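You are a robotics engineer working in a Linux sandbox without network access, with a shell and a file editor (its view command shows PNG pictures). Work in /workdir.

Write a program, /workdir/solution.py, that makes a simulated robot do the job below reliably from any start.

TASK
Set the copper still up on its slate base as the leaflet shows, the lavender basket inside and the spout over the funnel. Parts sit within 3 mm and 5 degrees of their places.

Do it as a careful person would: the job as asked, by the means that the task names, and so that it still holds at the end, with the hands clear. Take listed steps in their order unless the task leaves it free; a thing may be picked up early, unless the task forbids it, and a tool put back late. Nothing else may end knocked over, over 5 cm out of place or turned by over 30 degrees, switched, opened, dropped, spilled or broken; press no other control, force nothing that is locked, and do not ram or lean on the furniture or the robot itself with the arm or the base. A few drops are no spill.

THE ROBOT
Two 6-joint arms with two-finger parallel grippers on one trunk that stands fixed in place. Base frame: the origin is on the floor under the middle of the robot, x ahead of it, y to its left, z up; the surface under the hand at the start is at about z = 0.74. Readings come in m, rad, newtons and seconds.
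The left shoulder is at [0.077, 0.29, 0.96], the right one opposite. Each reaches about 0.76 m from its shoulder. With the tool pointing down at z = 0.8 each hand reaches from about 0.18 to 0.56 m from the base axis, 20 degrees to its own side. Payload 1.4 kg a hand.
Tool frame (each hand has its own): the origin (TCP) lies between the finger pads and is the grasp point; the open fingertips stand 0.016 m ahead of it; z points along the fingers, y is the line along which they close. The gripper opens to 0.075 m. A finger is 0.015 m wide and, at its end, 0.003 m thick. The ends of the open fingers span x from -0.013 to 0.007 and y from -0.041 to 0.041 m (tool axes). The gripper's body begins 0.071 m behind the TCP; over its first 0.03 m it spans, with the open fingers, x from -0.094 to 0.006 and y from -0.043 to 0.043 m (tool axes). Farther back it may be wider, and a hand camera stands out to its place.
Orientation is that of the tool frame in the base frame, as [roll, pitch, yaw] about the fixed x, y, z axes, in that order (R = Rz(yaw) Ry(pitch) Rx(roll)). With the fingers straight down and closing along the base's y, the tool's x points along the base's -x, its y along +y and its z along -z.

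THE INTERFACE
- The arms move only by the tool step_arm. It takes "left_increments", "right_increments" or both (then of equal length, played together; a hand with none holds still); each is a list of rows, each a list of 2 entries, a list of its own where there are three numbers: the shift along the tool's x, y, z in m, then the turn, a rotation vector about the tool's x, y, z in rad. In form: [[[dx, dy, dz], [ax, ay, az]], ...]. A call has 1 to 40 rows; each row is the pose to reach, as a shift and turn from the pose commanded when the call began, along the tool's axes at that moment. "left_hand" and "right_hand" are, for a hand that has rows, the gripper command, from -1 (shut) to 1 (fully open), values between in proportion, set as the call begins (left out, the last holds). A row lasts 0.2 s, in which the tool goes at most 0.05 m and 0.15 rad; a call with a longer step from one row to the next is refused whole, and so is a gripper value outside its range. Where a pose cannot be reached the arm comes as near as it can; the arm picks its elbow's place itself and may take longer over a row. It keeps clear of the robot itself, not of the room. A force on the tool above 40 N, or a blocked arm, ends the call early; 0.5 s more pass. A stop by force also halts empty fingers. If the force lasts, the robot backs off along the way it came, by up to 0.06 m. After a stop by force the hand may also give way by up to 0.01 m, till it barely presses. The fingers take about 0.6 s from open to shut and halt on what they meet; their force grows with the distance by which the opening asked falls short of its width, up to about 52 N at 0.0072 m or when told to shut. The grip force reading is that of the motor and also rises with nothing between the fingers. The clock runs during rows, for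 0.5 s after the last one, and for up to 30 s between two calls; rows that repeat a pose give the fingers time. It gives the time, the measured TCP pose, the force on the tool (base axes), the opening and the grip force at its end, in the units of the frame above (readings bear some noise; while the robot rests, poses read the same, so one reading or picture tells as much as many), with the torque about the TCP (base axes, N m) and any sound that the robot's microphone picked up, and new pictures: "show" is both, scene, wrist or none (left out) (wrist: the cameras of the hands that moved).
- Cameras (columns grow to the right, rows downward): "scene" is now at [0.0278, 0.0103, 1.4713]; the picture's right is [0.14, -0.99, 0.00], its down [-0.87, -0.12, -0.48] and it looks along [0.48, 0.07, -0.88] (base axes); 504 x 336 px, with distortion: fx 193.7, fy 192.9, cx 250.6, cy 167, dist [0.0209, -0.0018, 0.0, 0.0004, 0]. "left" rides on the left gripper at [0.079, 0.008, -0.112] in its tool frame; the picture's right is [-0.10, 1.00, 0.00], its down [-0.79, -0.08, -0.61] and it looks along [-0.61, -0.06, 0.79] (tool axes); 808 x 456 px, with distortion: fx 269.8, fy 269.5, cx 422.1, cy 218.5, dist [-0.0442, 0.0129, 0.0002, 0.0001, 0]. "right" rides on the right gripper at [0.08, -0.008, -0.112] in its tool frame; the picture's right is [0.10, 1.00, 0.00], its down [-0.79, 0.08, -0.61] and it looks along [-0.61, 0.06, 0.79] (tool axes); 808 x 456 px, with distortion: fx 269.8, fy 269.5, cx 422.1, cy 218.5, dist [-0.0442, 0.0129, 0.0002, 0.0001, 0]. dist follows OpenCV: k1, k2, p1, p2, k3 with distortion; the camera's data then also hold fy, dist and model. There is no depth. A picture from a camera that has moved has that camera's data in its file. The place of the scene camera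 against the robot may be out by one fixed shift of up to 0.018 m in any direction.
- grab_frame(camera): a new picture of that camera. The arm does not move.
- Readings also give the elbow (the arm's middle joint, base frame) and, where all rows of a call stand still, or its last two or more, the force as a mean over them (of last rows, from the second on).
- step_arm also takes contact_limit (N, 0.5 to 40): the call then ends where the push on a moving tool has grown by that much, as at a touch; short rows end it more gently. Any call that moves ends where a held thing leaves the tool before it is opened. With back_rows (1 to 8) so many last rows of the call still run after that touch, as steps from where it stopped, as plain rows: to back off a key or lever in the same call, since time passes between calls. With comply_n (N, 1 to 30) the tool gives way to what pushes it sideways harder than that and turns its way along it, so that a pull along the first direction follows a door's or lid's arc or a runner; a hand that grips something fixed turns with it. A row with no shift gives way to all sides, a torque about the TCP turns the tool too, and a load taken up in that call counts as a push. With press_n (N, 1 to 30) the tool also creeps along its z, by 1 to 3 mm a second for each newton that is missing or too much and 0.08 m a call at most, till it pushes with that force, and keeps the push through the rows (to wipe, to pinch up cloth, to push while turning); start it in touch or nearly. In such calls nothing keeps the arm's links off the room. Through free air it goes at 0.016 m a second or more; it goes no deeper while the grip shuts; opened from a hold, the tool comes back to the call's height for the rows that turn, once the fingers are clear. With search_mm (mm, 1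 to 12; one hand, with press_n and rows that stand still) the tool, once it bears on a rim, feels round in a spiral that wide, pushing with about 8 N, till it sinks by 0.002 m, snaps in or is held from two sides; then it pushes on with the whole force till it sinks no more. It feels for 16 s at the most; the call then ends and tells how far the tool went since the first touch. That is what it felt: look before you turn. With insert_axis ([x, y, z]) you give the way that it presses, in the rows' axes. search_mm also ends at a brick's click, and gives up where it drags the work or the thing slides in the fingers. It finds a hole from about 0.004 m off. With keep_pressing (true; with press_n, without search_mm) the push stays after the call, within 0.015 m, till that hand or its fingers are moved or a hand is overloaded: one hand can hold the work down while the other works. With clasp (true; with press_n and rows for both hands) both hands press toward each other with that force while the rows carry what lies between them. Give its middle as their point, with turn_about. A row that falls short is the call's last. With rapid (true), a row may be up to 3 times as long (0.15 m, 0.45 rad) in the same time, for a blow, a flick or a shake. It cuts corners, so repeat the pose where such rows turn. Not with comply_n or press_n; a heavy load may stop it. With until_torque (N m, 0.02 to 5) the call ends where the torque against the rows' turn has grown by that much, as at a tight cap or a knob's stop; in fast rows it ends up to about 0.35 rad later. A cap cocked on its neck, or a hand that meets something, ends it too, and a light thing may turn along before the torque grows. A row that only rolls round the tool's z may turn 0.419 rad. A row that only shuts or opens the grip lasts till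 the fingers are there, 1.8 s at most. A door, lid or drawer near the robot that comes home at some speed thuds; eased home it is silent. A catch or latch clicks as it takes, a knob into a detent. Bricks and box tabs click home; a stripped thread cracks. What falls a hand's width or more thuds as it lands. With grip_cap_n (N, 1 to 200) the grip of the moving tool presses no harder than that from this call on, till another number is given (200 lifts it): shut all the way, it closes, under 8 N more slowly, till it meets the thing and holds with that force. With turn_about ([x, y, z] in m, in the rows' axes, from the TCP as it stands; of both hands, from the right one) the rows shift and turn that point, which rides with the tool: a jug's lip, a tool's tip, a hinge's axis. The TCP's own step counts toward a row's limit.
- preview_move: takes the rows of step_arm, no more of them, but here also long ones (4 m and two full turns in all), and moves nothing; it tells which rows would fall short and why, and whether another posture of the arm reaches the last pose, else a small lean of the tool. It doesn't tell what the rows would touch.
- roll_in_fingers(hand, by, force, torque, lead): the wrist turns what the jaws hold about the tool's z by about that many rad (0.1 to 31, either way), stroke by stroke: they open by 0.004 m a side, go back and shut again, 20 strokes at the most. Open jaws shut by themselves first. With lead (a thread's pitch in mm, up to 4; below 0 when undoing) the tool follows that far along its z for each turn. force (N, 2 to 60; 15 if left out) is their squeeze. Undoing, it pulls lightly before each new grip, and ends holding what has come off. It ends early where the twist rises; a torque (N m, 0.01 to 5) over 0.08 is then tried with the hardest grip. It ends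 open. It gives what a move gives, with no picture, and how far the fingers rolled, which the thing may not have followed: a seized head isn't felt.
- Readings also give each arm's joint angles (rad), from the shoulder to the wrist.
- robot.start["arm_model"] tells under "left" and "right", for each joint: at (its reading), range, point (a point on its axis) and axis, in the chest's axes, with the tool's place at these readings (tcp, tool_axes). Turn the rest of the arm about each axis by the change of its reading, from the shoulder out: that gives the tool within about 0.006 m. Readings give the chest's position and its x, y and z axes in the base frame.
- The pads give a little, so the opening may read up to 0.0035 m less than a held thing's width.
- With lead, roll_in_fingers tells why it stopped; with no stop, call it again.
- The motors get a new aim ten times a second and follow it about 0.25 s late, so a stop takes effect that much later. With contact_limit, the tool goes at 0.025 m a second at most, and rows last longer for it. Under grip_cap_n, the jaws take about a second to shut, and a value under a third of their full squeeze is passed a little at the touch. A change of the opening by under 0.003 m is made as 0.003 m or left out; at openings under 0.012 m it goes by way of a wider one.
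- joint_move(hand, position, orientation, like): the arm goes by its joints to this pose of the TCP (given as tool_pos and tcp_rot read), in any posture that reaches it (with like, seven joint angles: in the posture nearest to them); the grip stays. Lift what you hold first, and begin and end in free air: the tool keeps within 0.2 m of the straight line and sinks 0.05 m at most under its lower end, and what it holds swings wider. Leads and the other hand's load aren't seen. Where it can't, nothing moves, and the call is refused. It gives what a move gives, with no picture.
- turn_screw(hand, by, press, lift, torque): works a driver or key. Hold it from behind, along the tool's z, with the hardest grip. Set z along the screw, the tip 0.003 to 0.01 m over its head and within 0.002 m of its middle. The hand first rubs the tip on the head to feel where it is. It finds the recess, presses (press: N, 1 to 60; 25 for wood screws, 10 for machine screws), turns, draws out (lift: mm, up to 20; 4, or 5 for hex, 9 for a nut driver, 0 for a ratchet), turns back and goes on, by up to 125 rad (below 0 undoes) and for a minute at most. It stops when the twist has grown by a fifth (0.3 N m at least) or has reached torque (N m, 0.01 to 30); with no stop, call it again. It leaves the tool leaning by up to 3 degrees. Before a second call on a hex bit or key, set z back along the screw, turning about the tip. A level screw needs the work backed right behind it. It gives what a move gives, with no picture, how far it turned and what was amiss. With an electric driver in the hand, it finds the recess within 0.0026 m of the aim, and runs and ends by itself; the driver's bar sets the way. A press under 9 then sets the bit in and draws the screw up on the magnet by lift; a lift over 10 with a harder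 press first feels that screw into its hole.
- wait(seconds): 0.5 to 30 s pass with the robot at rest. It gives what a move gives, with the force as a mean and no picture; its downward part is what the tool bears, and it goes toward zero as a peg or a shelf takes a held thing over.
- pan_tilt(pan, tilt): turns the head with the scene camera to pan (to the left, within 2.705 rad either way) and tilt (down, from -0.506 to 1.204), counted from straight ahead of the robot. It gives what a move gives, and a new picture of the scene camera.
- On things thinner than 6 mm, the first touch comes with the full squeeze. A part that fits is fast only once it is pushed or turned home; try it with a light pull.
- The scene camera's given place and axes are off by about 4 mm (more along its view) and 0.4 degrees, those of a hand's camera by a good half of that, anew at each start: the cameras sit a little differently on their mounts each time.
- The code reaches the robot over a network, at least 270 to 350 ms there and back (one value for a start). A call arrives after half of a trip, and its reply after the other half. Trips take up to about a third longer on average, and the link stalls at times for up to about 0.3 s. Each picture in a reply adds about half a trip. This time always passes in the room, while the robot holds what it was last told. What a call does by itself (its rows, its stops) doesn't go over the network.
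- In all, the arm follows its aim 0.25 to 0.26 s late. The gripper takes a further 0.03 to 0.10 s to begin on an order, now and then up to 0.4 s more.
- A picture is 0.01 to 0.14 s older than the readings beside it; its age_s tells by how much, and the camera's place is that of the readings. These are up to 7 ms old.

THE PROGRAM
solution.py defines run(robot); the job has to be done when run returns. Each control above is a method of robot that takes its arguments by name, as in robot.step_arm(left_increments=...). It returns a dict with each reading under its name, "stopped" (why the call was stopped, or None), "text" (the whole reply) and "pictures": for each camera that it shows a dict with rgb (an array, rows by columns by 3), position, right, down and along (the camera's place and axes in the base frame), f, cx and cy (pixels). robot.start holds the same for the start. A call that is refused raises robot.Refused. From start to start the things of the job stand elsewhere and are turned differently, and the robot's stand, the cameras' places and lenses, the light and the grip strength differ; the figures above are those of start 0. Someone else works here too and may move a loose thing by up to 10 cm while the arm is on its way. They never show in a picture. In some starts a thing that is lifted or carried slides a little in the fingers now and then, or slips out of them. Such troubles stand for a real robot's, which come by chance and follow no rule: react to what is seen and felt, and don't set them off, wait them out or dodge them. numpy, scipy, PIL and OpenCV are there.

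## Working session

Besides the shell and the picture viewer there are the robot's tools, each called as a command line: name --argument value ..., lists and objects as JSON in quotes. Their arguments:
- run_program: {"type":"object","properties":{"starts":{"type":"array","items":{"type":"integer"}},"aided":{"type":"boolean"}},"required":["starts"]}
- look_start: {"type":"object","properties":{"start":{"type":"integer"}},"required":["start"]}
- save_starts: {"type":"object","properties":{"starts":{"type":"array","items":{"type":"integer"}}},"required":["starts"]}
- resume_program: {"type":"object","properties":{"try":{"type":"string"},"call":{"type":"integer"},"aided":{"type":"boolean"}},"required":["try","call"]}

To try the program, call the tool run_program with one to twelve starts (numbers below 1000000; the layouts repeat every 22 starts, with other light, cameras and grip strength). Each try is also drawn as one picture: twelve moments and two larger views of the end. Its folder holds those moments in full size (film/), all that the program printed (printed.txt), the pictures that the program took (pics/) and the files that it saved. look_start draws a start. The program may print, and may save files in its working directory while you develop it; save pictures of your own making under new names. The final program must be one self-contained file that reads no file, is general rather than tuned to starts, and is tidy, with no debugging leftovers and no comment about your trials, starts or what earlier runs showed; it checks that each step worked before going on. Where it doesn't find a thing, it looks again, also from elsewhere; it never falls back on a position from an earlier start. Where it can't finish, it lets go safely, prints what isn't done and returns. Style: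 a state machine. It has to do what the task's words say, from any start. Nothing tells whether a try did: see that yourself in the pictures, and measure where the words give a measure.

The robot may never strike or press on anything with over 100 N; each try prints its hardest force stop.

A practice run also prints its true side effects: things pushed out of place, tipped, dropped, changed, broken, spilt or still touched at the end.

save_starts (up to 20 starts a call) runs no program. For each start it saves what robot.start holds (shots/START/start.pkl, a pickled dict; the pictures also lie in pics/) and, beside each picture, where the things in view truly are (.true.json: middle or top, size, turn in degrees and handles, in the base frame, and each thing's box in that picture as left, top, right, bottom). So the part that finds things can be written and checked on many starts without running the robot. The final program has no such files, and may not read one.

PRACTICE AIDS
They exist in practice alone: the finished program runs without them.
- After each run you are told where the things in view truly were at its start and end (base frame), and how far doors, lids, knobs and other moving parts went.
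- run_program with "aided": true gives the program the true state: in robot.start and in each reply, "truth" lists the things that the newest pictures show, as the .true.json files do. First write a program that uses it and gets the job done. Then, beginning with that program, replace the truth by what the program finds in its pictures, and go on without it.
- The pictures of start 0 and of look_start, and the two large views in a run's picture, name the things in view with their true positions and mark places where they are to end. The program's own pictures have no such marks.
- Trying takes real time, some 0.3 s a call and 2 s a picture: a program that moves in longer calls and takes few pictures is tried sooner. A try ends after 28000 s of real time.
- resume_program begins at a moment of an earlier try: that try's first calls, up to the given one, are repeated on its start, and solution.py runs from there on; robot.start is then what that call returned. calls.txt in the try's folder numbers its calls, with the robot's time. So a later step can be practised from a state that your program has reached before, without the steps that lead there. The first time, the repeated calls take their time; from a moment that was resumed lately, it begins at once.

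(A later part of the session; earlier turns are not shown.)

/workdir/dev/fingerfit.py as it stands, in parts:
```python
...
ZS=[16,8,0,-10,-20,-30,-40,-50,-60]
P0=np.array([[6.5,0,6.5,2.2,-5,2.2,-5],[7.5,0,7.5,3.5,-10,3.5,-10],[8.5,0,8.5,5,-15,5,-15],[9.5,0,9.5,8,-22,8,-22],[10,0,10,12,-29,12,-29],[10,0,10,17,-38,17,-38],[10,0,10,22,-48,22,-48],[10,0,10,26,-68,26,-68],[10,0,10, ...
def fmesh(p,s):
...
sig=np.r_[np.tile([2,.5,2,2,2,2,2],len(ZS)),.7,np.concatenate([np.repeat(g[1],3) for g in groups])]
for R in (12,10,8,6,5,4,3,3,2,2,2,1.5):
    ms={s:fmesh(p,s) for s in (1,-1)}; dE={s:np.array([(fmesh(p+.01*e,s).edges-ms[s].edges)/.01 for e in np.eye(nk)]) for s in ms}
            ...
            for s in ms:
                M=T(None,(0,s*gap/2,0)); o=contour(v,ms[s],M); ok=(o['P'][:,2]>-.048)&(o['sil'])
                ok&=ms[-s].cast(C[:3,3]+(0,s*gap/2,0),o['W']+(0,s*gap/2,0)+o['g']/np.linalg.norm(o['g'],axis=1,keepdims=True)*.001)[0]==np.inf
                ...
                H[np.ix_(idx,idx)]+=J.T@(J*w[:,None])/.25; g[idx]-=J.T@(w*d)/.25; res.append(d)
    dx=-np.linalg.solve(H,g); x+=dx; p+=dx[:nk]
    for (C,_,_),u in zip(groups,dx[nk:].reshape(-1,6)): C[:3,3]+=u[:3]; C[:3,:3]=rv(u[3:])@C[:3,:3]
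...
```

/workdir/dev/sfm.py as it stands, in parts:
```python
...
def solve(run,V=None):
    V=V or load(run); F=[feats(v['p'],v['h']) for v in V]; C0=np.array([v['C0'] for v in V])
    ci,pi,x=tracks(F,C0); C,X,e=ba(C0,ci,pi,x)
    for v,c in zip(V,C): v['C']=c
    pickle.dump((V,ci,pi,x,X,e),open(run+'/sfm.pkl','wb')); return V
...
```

View /workdir/tmp/a.png

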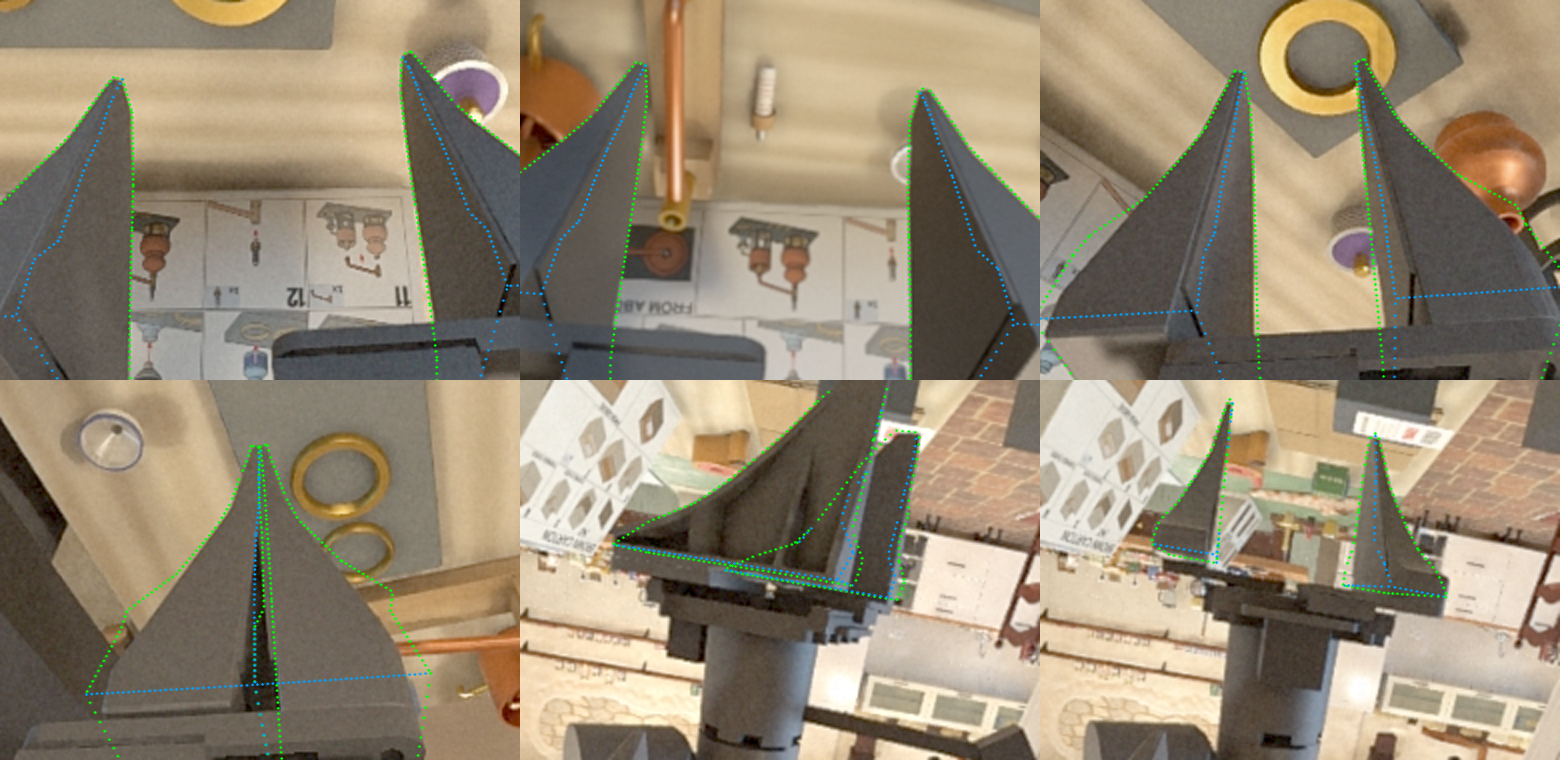

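```bash
cd /workdir; python3 - <<'E'
s=open('dev/fingerfit.py').read()
i=s.index('P0=np.array'); j=s.index('\n',i)
s=s[:i]+"P0=np.array([[6.6,0,7,2.1,-4.5,2.1,-4.5],[7,0,7.8,2.8,-10,3.5,-11],[7.3,0,8.5,4.2,-17,5,-18],[7.5,0,9.5,6,-25,7,-25],[7.8,0.3,10.5,8.4,-33,10.6,-32],[8,0.6,11.5,12,-42,15,-40],[8.2,1,12.5,16,-55,19,-50],[8.5,1,13,19,-72,24,-68],[9,1,13,20,-88,26,-88]],float)"+s[j:]
s=s.replace("for R in (12,10,8,6,5,4,3,3,2,2,2,1.5):","for R in (8,8,6,6,5,4,3,3,2,2,2,1.5):")
s=s.replace("    dx=-np.linalg.solve(H,g)","""    for c in range(7):
        for i in range(1,len(ZS)-1):
            idx=np.array([i-1,i,i+1])*7+c; a=np.array([1,-2,1.]); H[np.ix_(idx,idx)]+=np.outer(a,a)/.3**2; g[idx]+=a*(a@x[idx])/.3**2
    for c in range(6):
        idx=nk+6*np.arange(80)+c; w=1/(.00005 if c<3 else .0001)**2/80**2; H[np.ix_(idx,idx)]+=w; g[idx]+=w*x[idx].sum()
    dx=-np.linalg.solve(H,g)""")
s=s.replace("o['P'][:,2]>-.048","o['P'][:,2]>-.044")
open('dev/fingerfit.py','w').write(s)
E
python3 dev/fingerfit.py | head -17
```

```text
[[ 16.    5.8  -0.1   6.8   2.1  -3.4   2.5  -4.5]
 [  8.    6.1  -0.1   7.7   2.8  -9.6   3.7 -10.9]
 [  0.    6.1   0.1   7.9   4.1 -17.3   5.1 -17.7]
 [-10.    5.8   0.3   8.    5.6 -26.1   6.9 -24.2]
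 [-20.    5.6   0.8   8.5   8.3 -34.7  10.5 -30.2]
 [-30.    5.4   1.3   8.7  12.3 -43.7  14.9 -36.5]
 [-40.    5.4   1.6   8.7  16.5 -56.3  18.8 -44.5]
 [-50.    5.6   1.4   9.   20.1 -72.8  23.7 -61.1]
 [-60.    6.1   1.1   8.8  21.7 -88.3  25.7 -79.8]] 14.802370596581788 0.19146551936864853
[-0.0678  0.1582 -0.0003 -0.0795 -0.0037  0.0461]
[1.8079 1.2599 2.1697 0.0807 0.0504 0.0507]
[ 0.0829  0.1972  0.0831  0.0697  0.0055 -0.0544]
[1.8211 1.0652 2.5984 0.093  0.0592 0.0591]
[-1.4939  0.4574  2.2065 -0.1255  0.0109  0.0608]
[-2.5591  0.1513  2.9736  0.107   0.0098 -0.0518]
[-2.0395  0.114   2.2681 -0.2764  0.2186 -0.0097]
{'left': array([[-0.0975, -0.787 , -0.6092,  0.0796],
```

View /workdir/tmp/a.png

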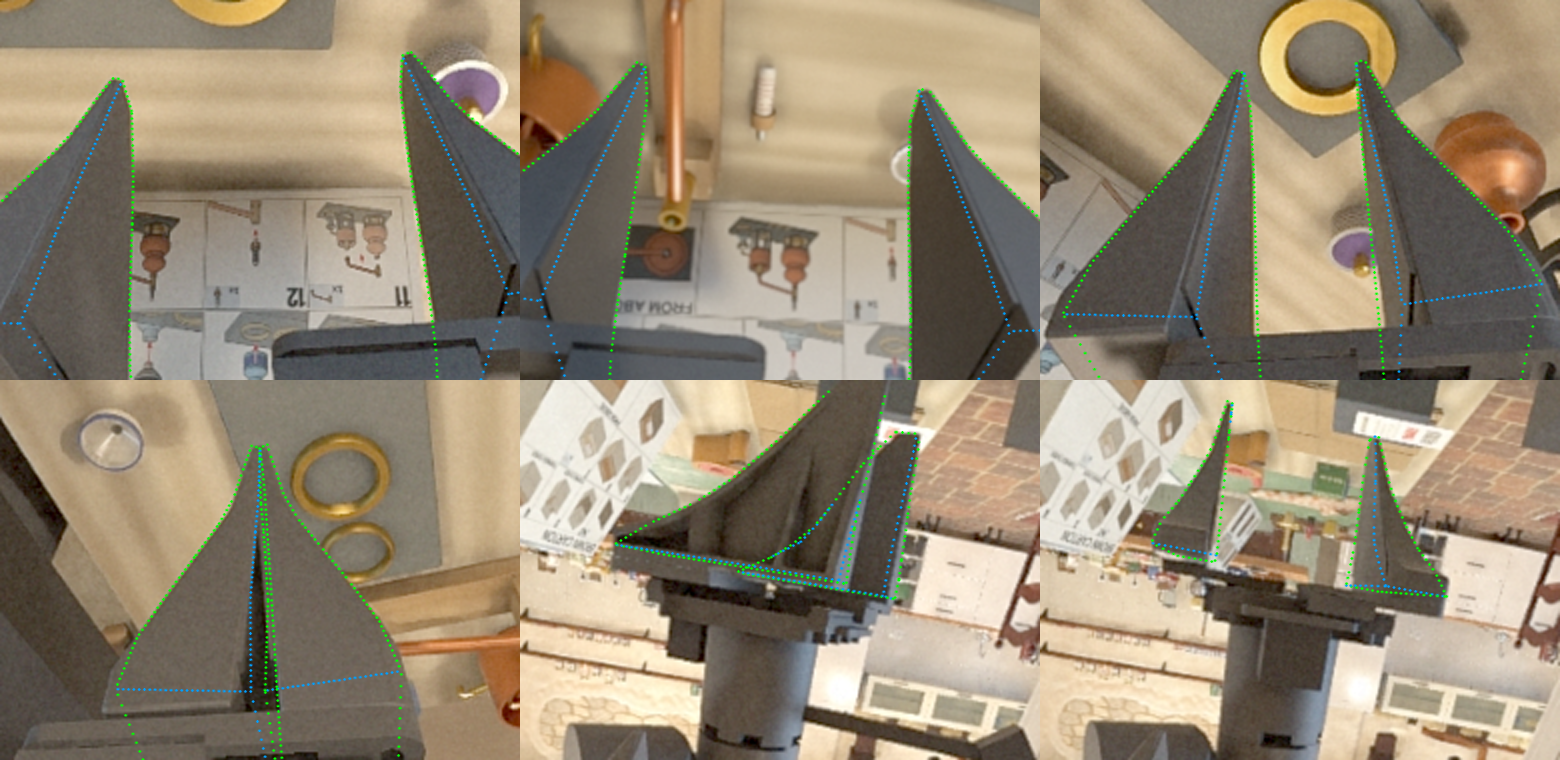

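```bash
cd /workdir && ls -la . src dev tmp runs shots | head -150
```

```text
.:
total 44
drwxr-xr-x  9 agent agent 4096 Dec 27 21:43 .
drwxr-xr-x 22 root  root  4096 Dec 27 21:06 ..
drwxr-xr-x  3 agent agent 4096 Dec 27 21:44 dev
drwxr-xr-x  2 agent agent 4096 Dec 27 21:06 pics
drwxr-xr-x  6 agent agent 4096 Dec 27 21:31 runs
drwxr-xr-x 42 agent agent 4096 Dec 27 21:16 shots
-rw-r--r--  1 agent agent 3444 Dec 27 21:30 solution.py
drwxr-xr-x  2 agent agent 4096 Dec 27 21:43 src
drwxr-xr-x  3 agent agent 4096 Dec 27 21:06 start0
drwxr-xr-x  2 agent agent 4096 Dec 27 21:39 tmp

dev:
total 60
drwxr-xr-x 3 agent agent 4096 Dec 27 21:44 .
drwxr-xr-x 9 agent agent 4096 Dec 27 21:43 ..
drwxr-xr-x 2 agent agent 4096 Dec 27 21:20 __pycache__
-rw-r--r-- 1 agent agent 2347 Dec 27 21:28 armfit.py
-rw-r--r-- 1 agent agent 4478 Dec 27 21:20 base.py
-rw-r--r-- 1 agent agent 1583 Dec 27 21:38 crops.py
-rw-r--r-- 1 agent agent 4061 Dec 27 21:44 fingerfit.py
-rw-r--r-- 1 agent agent 4730 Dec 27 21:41 mesh.py
-rw-r--r-- 1 agent agent 5144 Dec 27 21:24 sfm.py
-rw-r--r-- 1 agent agent 3722 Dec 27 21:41 shapefit.py
-rw-r--r-- 1 agent agent 4245 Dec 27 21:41 shapes0.py

runs:
total 24
drwxr-xr-x 6 agent agent 4096 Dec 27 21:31 .
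drwxr-xr-x 9 agent agent 4096 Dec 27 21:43 ..
drwxr-xr-x 3 agent agent 4096 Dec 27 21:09 002_start1
drwxr-xr-x 4 agent agent 4096 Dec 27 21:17 004_start3
drwxr-xr-x 4 agent agent 4096 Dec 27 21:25 005_start3
drwxr-xr-x 4 agent agent 4096 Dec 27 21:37 006_start3

shots:
total 168
drwxr-xr-x 42 agent agent 4096 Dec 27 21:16 .
drwxr-xr-x  9 agent agent 4096 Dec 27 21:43 ..
drwxr-xr-x  3 agent agent 4096 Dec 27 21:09 0
drwxr-xr-x  3 agent agent 4096 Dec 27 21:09 1
drwxr-xr-x  3 agent agent 4096 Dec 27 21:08 10
drwxr-xr-x  3 agent agent 4096 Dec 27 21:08 11
drwxr-xr-x  3 agent agent 4096 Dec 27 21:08 12
drwxr-xr-x  3 agent agent 4096 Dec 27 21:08 13
drwxr-xr-x  3 agent agent 4096 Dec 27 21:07 14
drwxr-xr-x  3 agent agent 4096 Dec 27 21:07 15
drwxr-xr-x  3 agent agent 4096 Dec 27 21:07 16
drwxr-xr-x  3 agent agent 4096 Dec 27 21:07 17
drwxr-xr-x  3 agent agent 4096 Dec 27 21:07 18
drwxr-xr-x  3 agent agent 4096 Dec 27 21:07 19
drwxr-xr-x  3 agent agent 4096 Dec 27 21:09 2
drwxr-xr-x  3 agent agent 4096 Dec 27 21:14 20
drwxr-xr-x  3 agent agent 4096 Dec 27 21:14 21
drwxr-xr-x  3 agent agent 4096 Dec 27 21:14 22
drwxr-xr-x  3 agent agent 4096 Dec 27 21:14 23
drwxr-xr-x  3 agent agent 4096 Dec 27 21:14 24
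drwxr-xr-x  3 agent agent 4096 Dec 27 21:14 25
drwxr-xr-x  3 agent agent 4096 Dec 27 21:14 26
drwxr-xr-x  3 agent agent 4096 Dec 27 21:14 27
drwxr-xr-x  3 agent agent 4096 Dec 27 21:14 28
drwxr-xr-x  3 agent agent 4096 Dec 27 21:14 29
drwxr-xr-x  3 agent agent 4096 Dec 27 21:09 3
drwxr-xr-x  3 agent agent 4096 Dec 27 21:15 30
drwxr-xr-x  3 agent agent 4096 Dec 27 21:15 31
drwxr-xr-x  3 agent agent 4096 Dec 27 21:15 32
drwxr-xr-x  3 agent agent 4096 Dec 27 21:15 33
drwxr-xr-x  3 agent agent 4096 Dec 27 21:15 34
drwxr-xr-x  3 agent agent 4096 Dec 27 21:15 35
drwxr-xr-x  3 agent agent 4096 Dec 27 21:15 36
drwxr-xr-x  3 agent agent 4096 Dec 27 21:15 37
drwxr-xr-x  3 agent agent 4096 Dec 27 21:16 38
drwxr-xr-x  3 agent agent 4096 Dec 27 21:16 39
drwxr-xr-x  3 agent agent 4096 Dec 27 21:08 4
drwxr-xr-x  3 agent agent 4096 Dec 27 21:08 5
drwxr-xr-x  3 agent agent 4096 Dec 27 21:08 6
drwxr-xr-x  3 agent agent 4096 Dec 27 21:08 7
drwxr-xr-x  3 agent agent 4096 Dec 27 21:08 8
drwxr-xr-x  3 agent agent 4096 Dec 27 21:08 9

src:
total 40
drwxr-xr-x 2 agent agent  4096 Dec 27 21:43 .
drwxr-xr-x 9 agent agent  4096 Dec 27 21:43 ..
-rw-r--r-- 1 agent agent  1790 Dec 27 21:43 00_head.py
-rw-r--r-- 1 agent agent  3786 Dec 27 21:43 10_kinematics.py
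-rw-r--r-- 1 agent agent  5938 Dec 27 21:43 20_mesh.py
-rw-r--r-- 1 agent agent 13158 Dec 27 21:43 40_vision.py

tmp:
total 149480
drwxr-xr-x 2 agent agent      4096 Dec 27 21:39 .
drwxr-xr-x 9 agent agent      4096 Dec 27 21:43 ..
-rw-r--r-- 1 agent agent 141939128 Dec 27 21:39 V3.pkl
-rw-r--r-- 1 agent agent   1701527 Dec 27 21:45 a.png
-rw-r--r-- 1 agent agent   2731688 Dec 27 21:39 b.png
-rw-r--r-- 1 agent agent      1255 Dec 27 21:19 k.py
-rw-r--r-- 1 agent agent      1382 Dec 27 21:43 m.py
-rw-r--r-- 1 agent agent   3328755 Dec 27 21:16 scenes0.png
-rw-r--r-- 1 agent agent   3329166 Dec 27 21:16 scenes1.png
-rw-r--r-- 1 agent agent       639 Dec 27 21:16 tab.py
-rw-r--r-- 1 agent agent      1181 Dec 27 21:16 tab2.py
```

```bash
cd /workdir && cat src/00_head.py src/10_kinematics.py src/20_mesh.py
```

```text
"""Sets up the copper still on its slate base, in the order of the leaflet.

The hand cameras fit known outlines of the parts; the same fit calibrates the soft arms.
A state machine then takes each part through look, plan, pick, carry, seat and check.
"""
import itertools

import cv2
import numpy as np
from scipy.spatial.transform import Rotation

MM = 0.001
DEG = np.pi / 180
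TABLE_Z = 0.74
HANDS = ("left", "right")
X, Y, Z = np.eye(3)


# ---------------------------------------------------------------- poses

def turn(vector):
    return cv2.Rodrigues(np.asarray(vector, float))[0]


def turn_vector(R):
    return Rotation.from_matrix(R).as_rotvec()


def rot_x(a):
    c, s = np.cos(a), np.sin(a)
    return np.array([[1, 0, 0], [0, c, -s], [0, s, c]])


def rot_y(a):
    c, s = np.cos(a), np.sin(a)
    return np.array([[c, 0, s], [0, 1, 0], [-s, 0, c]])


def rot_z(a):
    c, s = np.cos(a), np.sin(a)
    return np.array([[c, -s, 0], [s, c, 0], [0, 0, 1]])


def pose(R=None, p=(0, 0, 0)):
    M = np.eye(4)
    M[:3, 3] = p
    if R is not None:
        M[:3, :3] = R
    return M


def shift(x=0.0, y=0.0, z=0.0):
    return pose(None, (x, y, z))


def inverse(M):
    return pose(M[:3, :3].T, -M[:3, :3].T @ M[:3, 3])


def apply(M, points):
    return np.asarray(points) @ M[:3, :3].T + M[:3, 3]


def unit(v):
    return v / (np.linalg.norm(v, axis=-1, keepdims=True) + 1e-12)


def angle_between(a, b):
    return np.arccos(np.clip(unit(a) @ unit(b), -1, 1))


def wrap(a):
    return (a + np.pi) % (2 * np.pi) - np.pi


def heading(v):
    return np.arctan2(v[1], v[0])


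def pointing_down(yaw=0.0, pitch=0.0, roll=0.0):
    """Tool axes with the fingers down, then leant by pitch towards the bearing yaw."""
    return rot_z(yaw) @ rot_y(np.pi - pitch) @ rot_z(roll)


# ---------------------------------------------------------------- the arms

SHOULDER = {"left": np.array([0.06, 0.3, 0.96]), "right": np.array([0.06, -0.3, 0.96])}
UPPER_ARM, FOREARM, WRIST = 0.264, np.array([-0.06, 0, 0.245]), 0.074
HAND = np.array([0.044, 0, 0.1663])
JOINT_AXIS = (2, 1, 1, 1, 0, 2)
JOINT_LOW = np.array([-2.58, -1.536, 0.035, -1.536, -1.536, -2.059])
JOINT_HIGH = np.array([2.58, 2.059, 3.054, 1.536, 1.536, 2.059])
LINK_MASS = ((1, 1.2, (0, 0, 0.13)), (2, 0.9, (-0.05, 0, 0.12)), (3, 0.45, (0, 0, 0.06)),
             (4, 0.35, (0, 0, 0)), (5, 0.7, (0.005, 0, 0.07)))


def link_frames(hand, q):
    """The frame after each joint, then the tool's."""
    steps = ((rot_y(q[1]), (0.02, 0, 0)), (rot_y(q[2]), (0, 0, UPPER_ARM)), (rot_y(q[3]), FOREARM),
             (rot_x(q[4]), (0, 0, WRIST)), (rot_z(q[5]), (0, 0, 0)), (None, HAND))
    frames = [pose(rot_z(q[0]), SHOULDER[hand])]
    for R, p in steps:
        frames.append(frames[-1] @ pose(R, p))
    return frames


def forward(hand, q):
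    return link_frames(hand, q)[-1]


def solve_joints(hand, M):
    """Joint angles for tool poses (..., 4, 4) and how far they stay from every limit (rad)."""
    R = M[..., :3, :3]
    wrist = M[..., :3, 3] - R @ HAND - SHOULDER[hand]
    yaw = np.arctan2(wrist[..., 1], wrist[..., 0])
    c, s = np.cos(yaw)[..., None], np.sin(yaw)[..., None]
    ahead, aside = c * R[..., 0, :] + s * R[..., 1, :], c * R[..., 1, :] - s * R[..., 0, :]
    pitch = np.arctan2(ahead[..., 2], R[..., 2, 2]) % (2 * np.pi)
    x = np.hypot(wrist[..., 0], wrist[..., 1]) - 0.02 - WRIST * np.sin(pitch)
    z = wrist[..., 2] - WRIST * np.cos(pitch)
    length = np.linalg.norm(FOREARM)
    cos_elbow = (x * x + z * z - UPPER_ARM ** 2 - length ** 2) / (2 * UPPER_ARM * length)
    elbow = np.arccos(np.clip(cos_elbow, -1, 1))
    q1 = np.arctan2(x, z) - np.arctan2(length * np.sin(elbow), UPPER_ARM + length * np.cos(elbow))
    q2 = elbow - np.arctan2(FOREARM[0], FOREARM[2])
    q = np.stack([yaw, q1, q2, pitch - q1 - q2, np.arcsin(np.clip(-aside[..., 2], -1, 1)),
                  np.arctan2(aside[..., 0], aside[..., 1])], -1)
    margin = np.minimum(q - JOINT_LOW, JOINT_HIGH - q).min(-1)
    return q, np.minimum(margin, np.where(cos_elbow < 1, elbow - 0.25, 0.75 - cos_elbow))


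def joint_twists(frames):
    """Columns: the motion (shift at the origin, turn) that each joint gives to the hand."""
    axes = np.array([F[:3, k] for F, k in zip(frames, JOINT_AXIS)])
    points = np.array([F[:3, 3] for F in frames[:6]])
    return np.hstack([np.cross(points, axes), axes]).T


def gravity_torques(frames):
    twists, torque = joint_twists(frames), np.zeros(6)
    for link, mass, centre in LINK_MASS:
        weight = -9.81 * mass * Z
        torque[:link + 1] += (np.r_[weight, np.cross(apply(frames[link], centre), weight)] @ twists)[:link + 1]
    return torque


class Calibration:
    """How an arm truly stands against its readings: joint offsets, sag, and the camera's seat."""

    SPREAD = np.r_[np.array([1.5, 1.0, 1.5, 2.0, 2.0, 3.5]) * DEG,
                   np.array([0.08, 0.15, 0.5, 0.5]) * DEG, [1.6 * MM] * 3, [0.2 * DEG] * 3]
    PLAY = np.array([0.1, 0.06, 0.08, 0.12, 0.12, 0.15]) * DEG

    def __init__(self, hand, mount):
        self.hand = hand
        self.given_mount = mount
        self.values = np.zeros(len(self.SPREAD))

    def true_joints(self, q):
        sag = np.r_[0, self.values[6:10], 0] * gravity_torques(link_frames(self.hand, q))
        return q + self.values[:6] + sag

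    def read_joints(self, q_true):
        q = q_true - self.values[:6]
        return q - (self.true_joints(q) - q_true)

    def mount(self):
        M = self.given_mount
        return pose(turn(self.values[13:16]) @ M[:3, :3], M[:3, 3] + self.values[10:13])


# ---------------------------------------------------------------- meshes

def lathe(*profile, sides=48, at=np.eye(4)):
    """A turned solid. Rows are r, z in mm, anticlockwise, and the stuff from there on."""
    rz = np.array([row[:2] for row in profile], float) * MM
    a = np.arange(sides) * 2 * np.pi / sides
    grid = np.stack([rz[:, :1] * np.cos(a), rz[:, :1] * np.sin(a), rz[:, 1:] + 0 * a], -1)
    stuffs = []
    for row in profile[:-1]:
        stuffs.append(row[2] if len(row) > 2 else stuffs[-1])
    return apply(at, grid), stuffs


def loft(rings, stuff, at=np.eye(4)):
    """A solid through rings of points (mm), closed at both ends."""
    rings = np.array(rings, float) * MM
    ends = [np.broadcast_to(ring.mean(0), (1,) + ring.shape) for ring in (rings[0], rings[-1])]
    return apply(at, np.concatenate([ends[0], rings, ends[1]])), [stuff] * (len(rings) + 1)


def box(low, high, stuff, at=np.eye(4)):
    corners = ((low[0], low[1]), (high[0], low[1]), (high[0], high[1]), (low[0], high[1]))
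    return loft([[(x, y, z) for x, y in corners] for z in (low[2], high[2])], stuff, at)


def bent_tube(start, corner, end, bend, radius, stuff, sides=20):
    """A tube in the x-z plane with one rounded corner; all in mm."""
    start, corner, end = (np.array([x, 0, z], float) for x, z in (start, corner, end))
    a, b = corner + bend * unit(start - corner), corner + bend * unit(end - corner)
    t = np.linspace(0, 1, 5)[:, None]
    path = np.vstack([start, (1 - t) ** 2 * a + 2 * t * (1 - t) * corner + t * t * b, end])
    step = unit(np.diff(path, axis=0))
    across = np.cross(Y, unit(np.vstack([step[:1], step[:-1] + step[1:], step[-1:]])))
    angle = np.arange(sides)[:, None] * 2 * np.pi / sides
    return loft(path[:, None] + radius * (across[:, None] * np.cos(angle) + Y * np.sin(angle)), stuff)


class Mesh:
    """Quads and their edges: gives the outline seen from a point, and what a ray meets."""

    def __init__(self, *pieces):
        quads, edges, faces, stuffs = [], [], [], []
        for grid, bands in pieces:
            rows, sides = grid.shape[:2]
            beside = np.roll(grid, -1, 1)
            ids = len(stuffs) + np.arange((rows - 1) * sides).reshape(rows - 1, sides)
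            quads.append(np.stack([grid[:-1], beside[:-1], beside[1:], grid[1:]], 2))
            stuffs += [stuff for stuff in bands for _ in range(sides)]
            edges += [np.stack([grid[1:-1], beside[1:-1]], 2), np.stack([grid[:-1], grid[1:]], 2)]
            faces += [np.stack([ids[:-1], ids[1:]], -1), np.stack([np.roll(ids, 1, 1), ids], -1)]
            if np.allclose(grid[0], grid[-1]):
                edges.append(np.stack([grid[0], beside[0]], 1))
                faces.append(np.stack([ids[-1], ids[0]], -1))
        self.quads = np.concatenate([a.reshape(-1, 4, 3) for a in quads])
        self.edges = np.concatenate([a.reshape(-1, 2, 3) for a in edges])
        self.faces = np.concatenate([a.reshape(-1, 2) for a in faces])
        self.stuff = np.array(stuffs)
        cross = np.cross(self.quads[:, 2] - self.quads[:, 0], self.quads[:, 3] - self.quads[:, 1])
        self.area, self.normal = np.linalg.norm(cross, axis=1) / 2, unit(cross * 1e6)
        self.middle = self.quads.mean(1)
        a, b = self.faces.T
        self.crease = ((self.normal[a] * self.normal[b]).sum(1) < 0.6) | (self.stuff[a] != self.stuff[b])
        self.crease &= (self.stuff[a] != "inside") | (self.stuff[b] != "inside")
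        self.corners = np.unique(self.quads.reshape(-1, 3).round(5), axis=0)
        self.centre = (self.corners.min(0) + self.corners.max(0)) / 2
        self.radius = np.linalg.norm(self.corners - self.centre, axis=1).max()

    def cast(self, eye, points):
        """For rays from eye through points: share of the way at which a face is met, and that face."""
        share, face = np.full(len(points), np.inf), np.zeros(len(points), int)
        way, to_centre = points - eye, self.centre - eye
        near = np.flatnonzero(to_centre @ to_centre - (unit(way) @ to_centre) ** 2 < self.radius ** 2)
        if not len(near):
            return share, face
        height = ((self.middle - eye) * self.normal).sum(1)
        front = np.flatnonzero(height < 0)
        quads = self.quads[front] - eye
        sides = np.cross(quads, np.roll(quads, -1, 1)).astype(np.float32)
        rays = way[near].astype(np.float32)
        within = rays @ sides[:, 0].T <= 0
        for k in (1, 2, 3):
            within &= rays @ sides[:, k].T <= 0
        i, j = np.nonzero(within)
        i, j = near[i], front[j]
        t = height[j] / np.minimum((way[i] * self.normal[j]).sum(1), -1e-12)
        order = np.argsort(-t)
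        share[i[order]], face[i[order]] = t[order], j[order]
        return share, face

    def outline(self, eye, spacing):
        """Visible points on rims and creases, a given angle apart: points, outward normals,
        whether each is a rim, and the face that it bounds."""
        a, b = (((eye - self.middle) * self.normal).sum(1) > 0)[self.faces.T]
        chosen = np.flatnonzero((a != b) | (a & self.crease))
        ends = self.edges[chosen]
        ray = ends.mean(1) - eye
        distance = np.linalg.norm(ray, axis=1)
        normal = np.cross(ends[:, 1] - ends[:, 0], ray) / distance[:, None] ** 2
        span = np.linalg.norm(normal, axis=1)
        run = np.cumsum(span)
        at = np.arange(spacing / 2, run[-1], spacing)
        k = np.searchsorted(run, at)
        points = ends[k, 1] + ((run[k] - at) / span[k])[:, None] * (ends[k, 0] - ends[k, 1])
        edge, normal = chosen[k], unit(normal[k])
        face = np.where(a[edge], self.faces[edge, 0], self.faces[edge, 1])
        normal *= np.where(((points - self.middle[face]) * normal).sum(1) < 0, -1, 1)[:, None]
        seen = self.cast(eye, points + 0.2 * MM * normal)[0] > 1 - 1.2 * MM / distance[k]
        return points[seen], normal[seen], (a != b)[edge[seen]], face[seen]
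```

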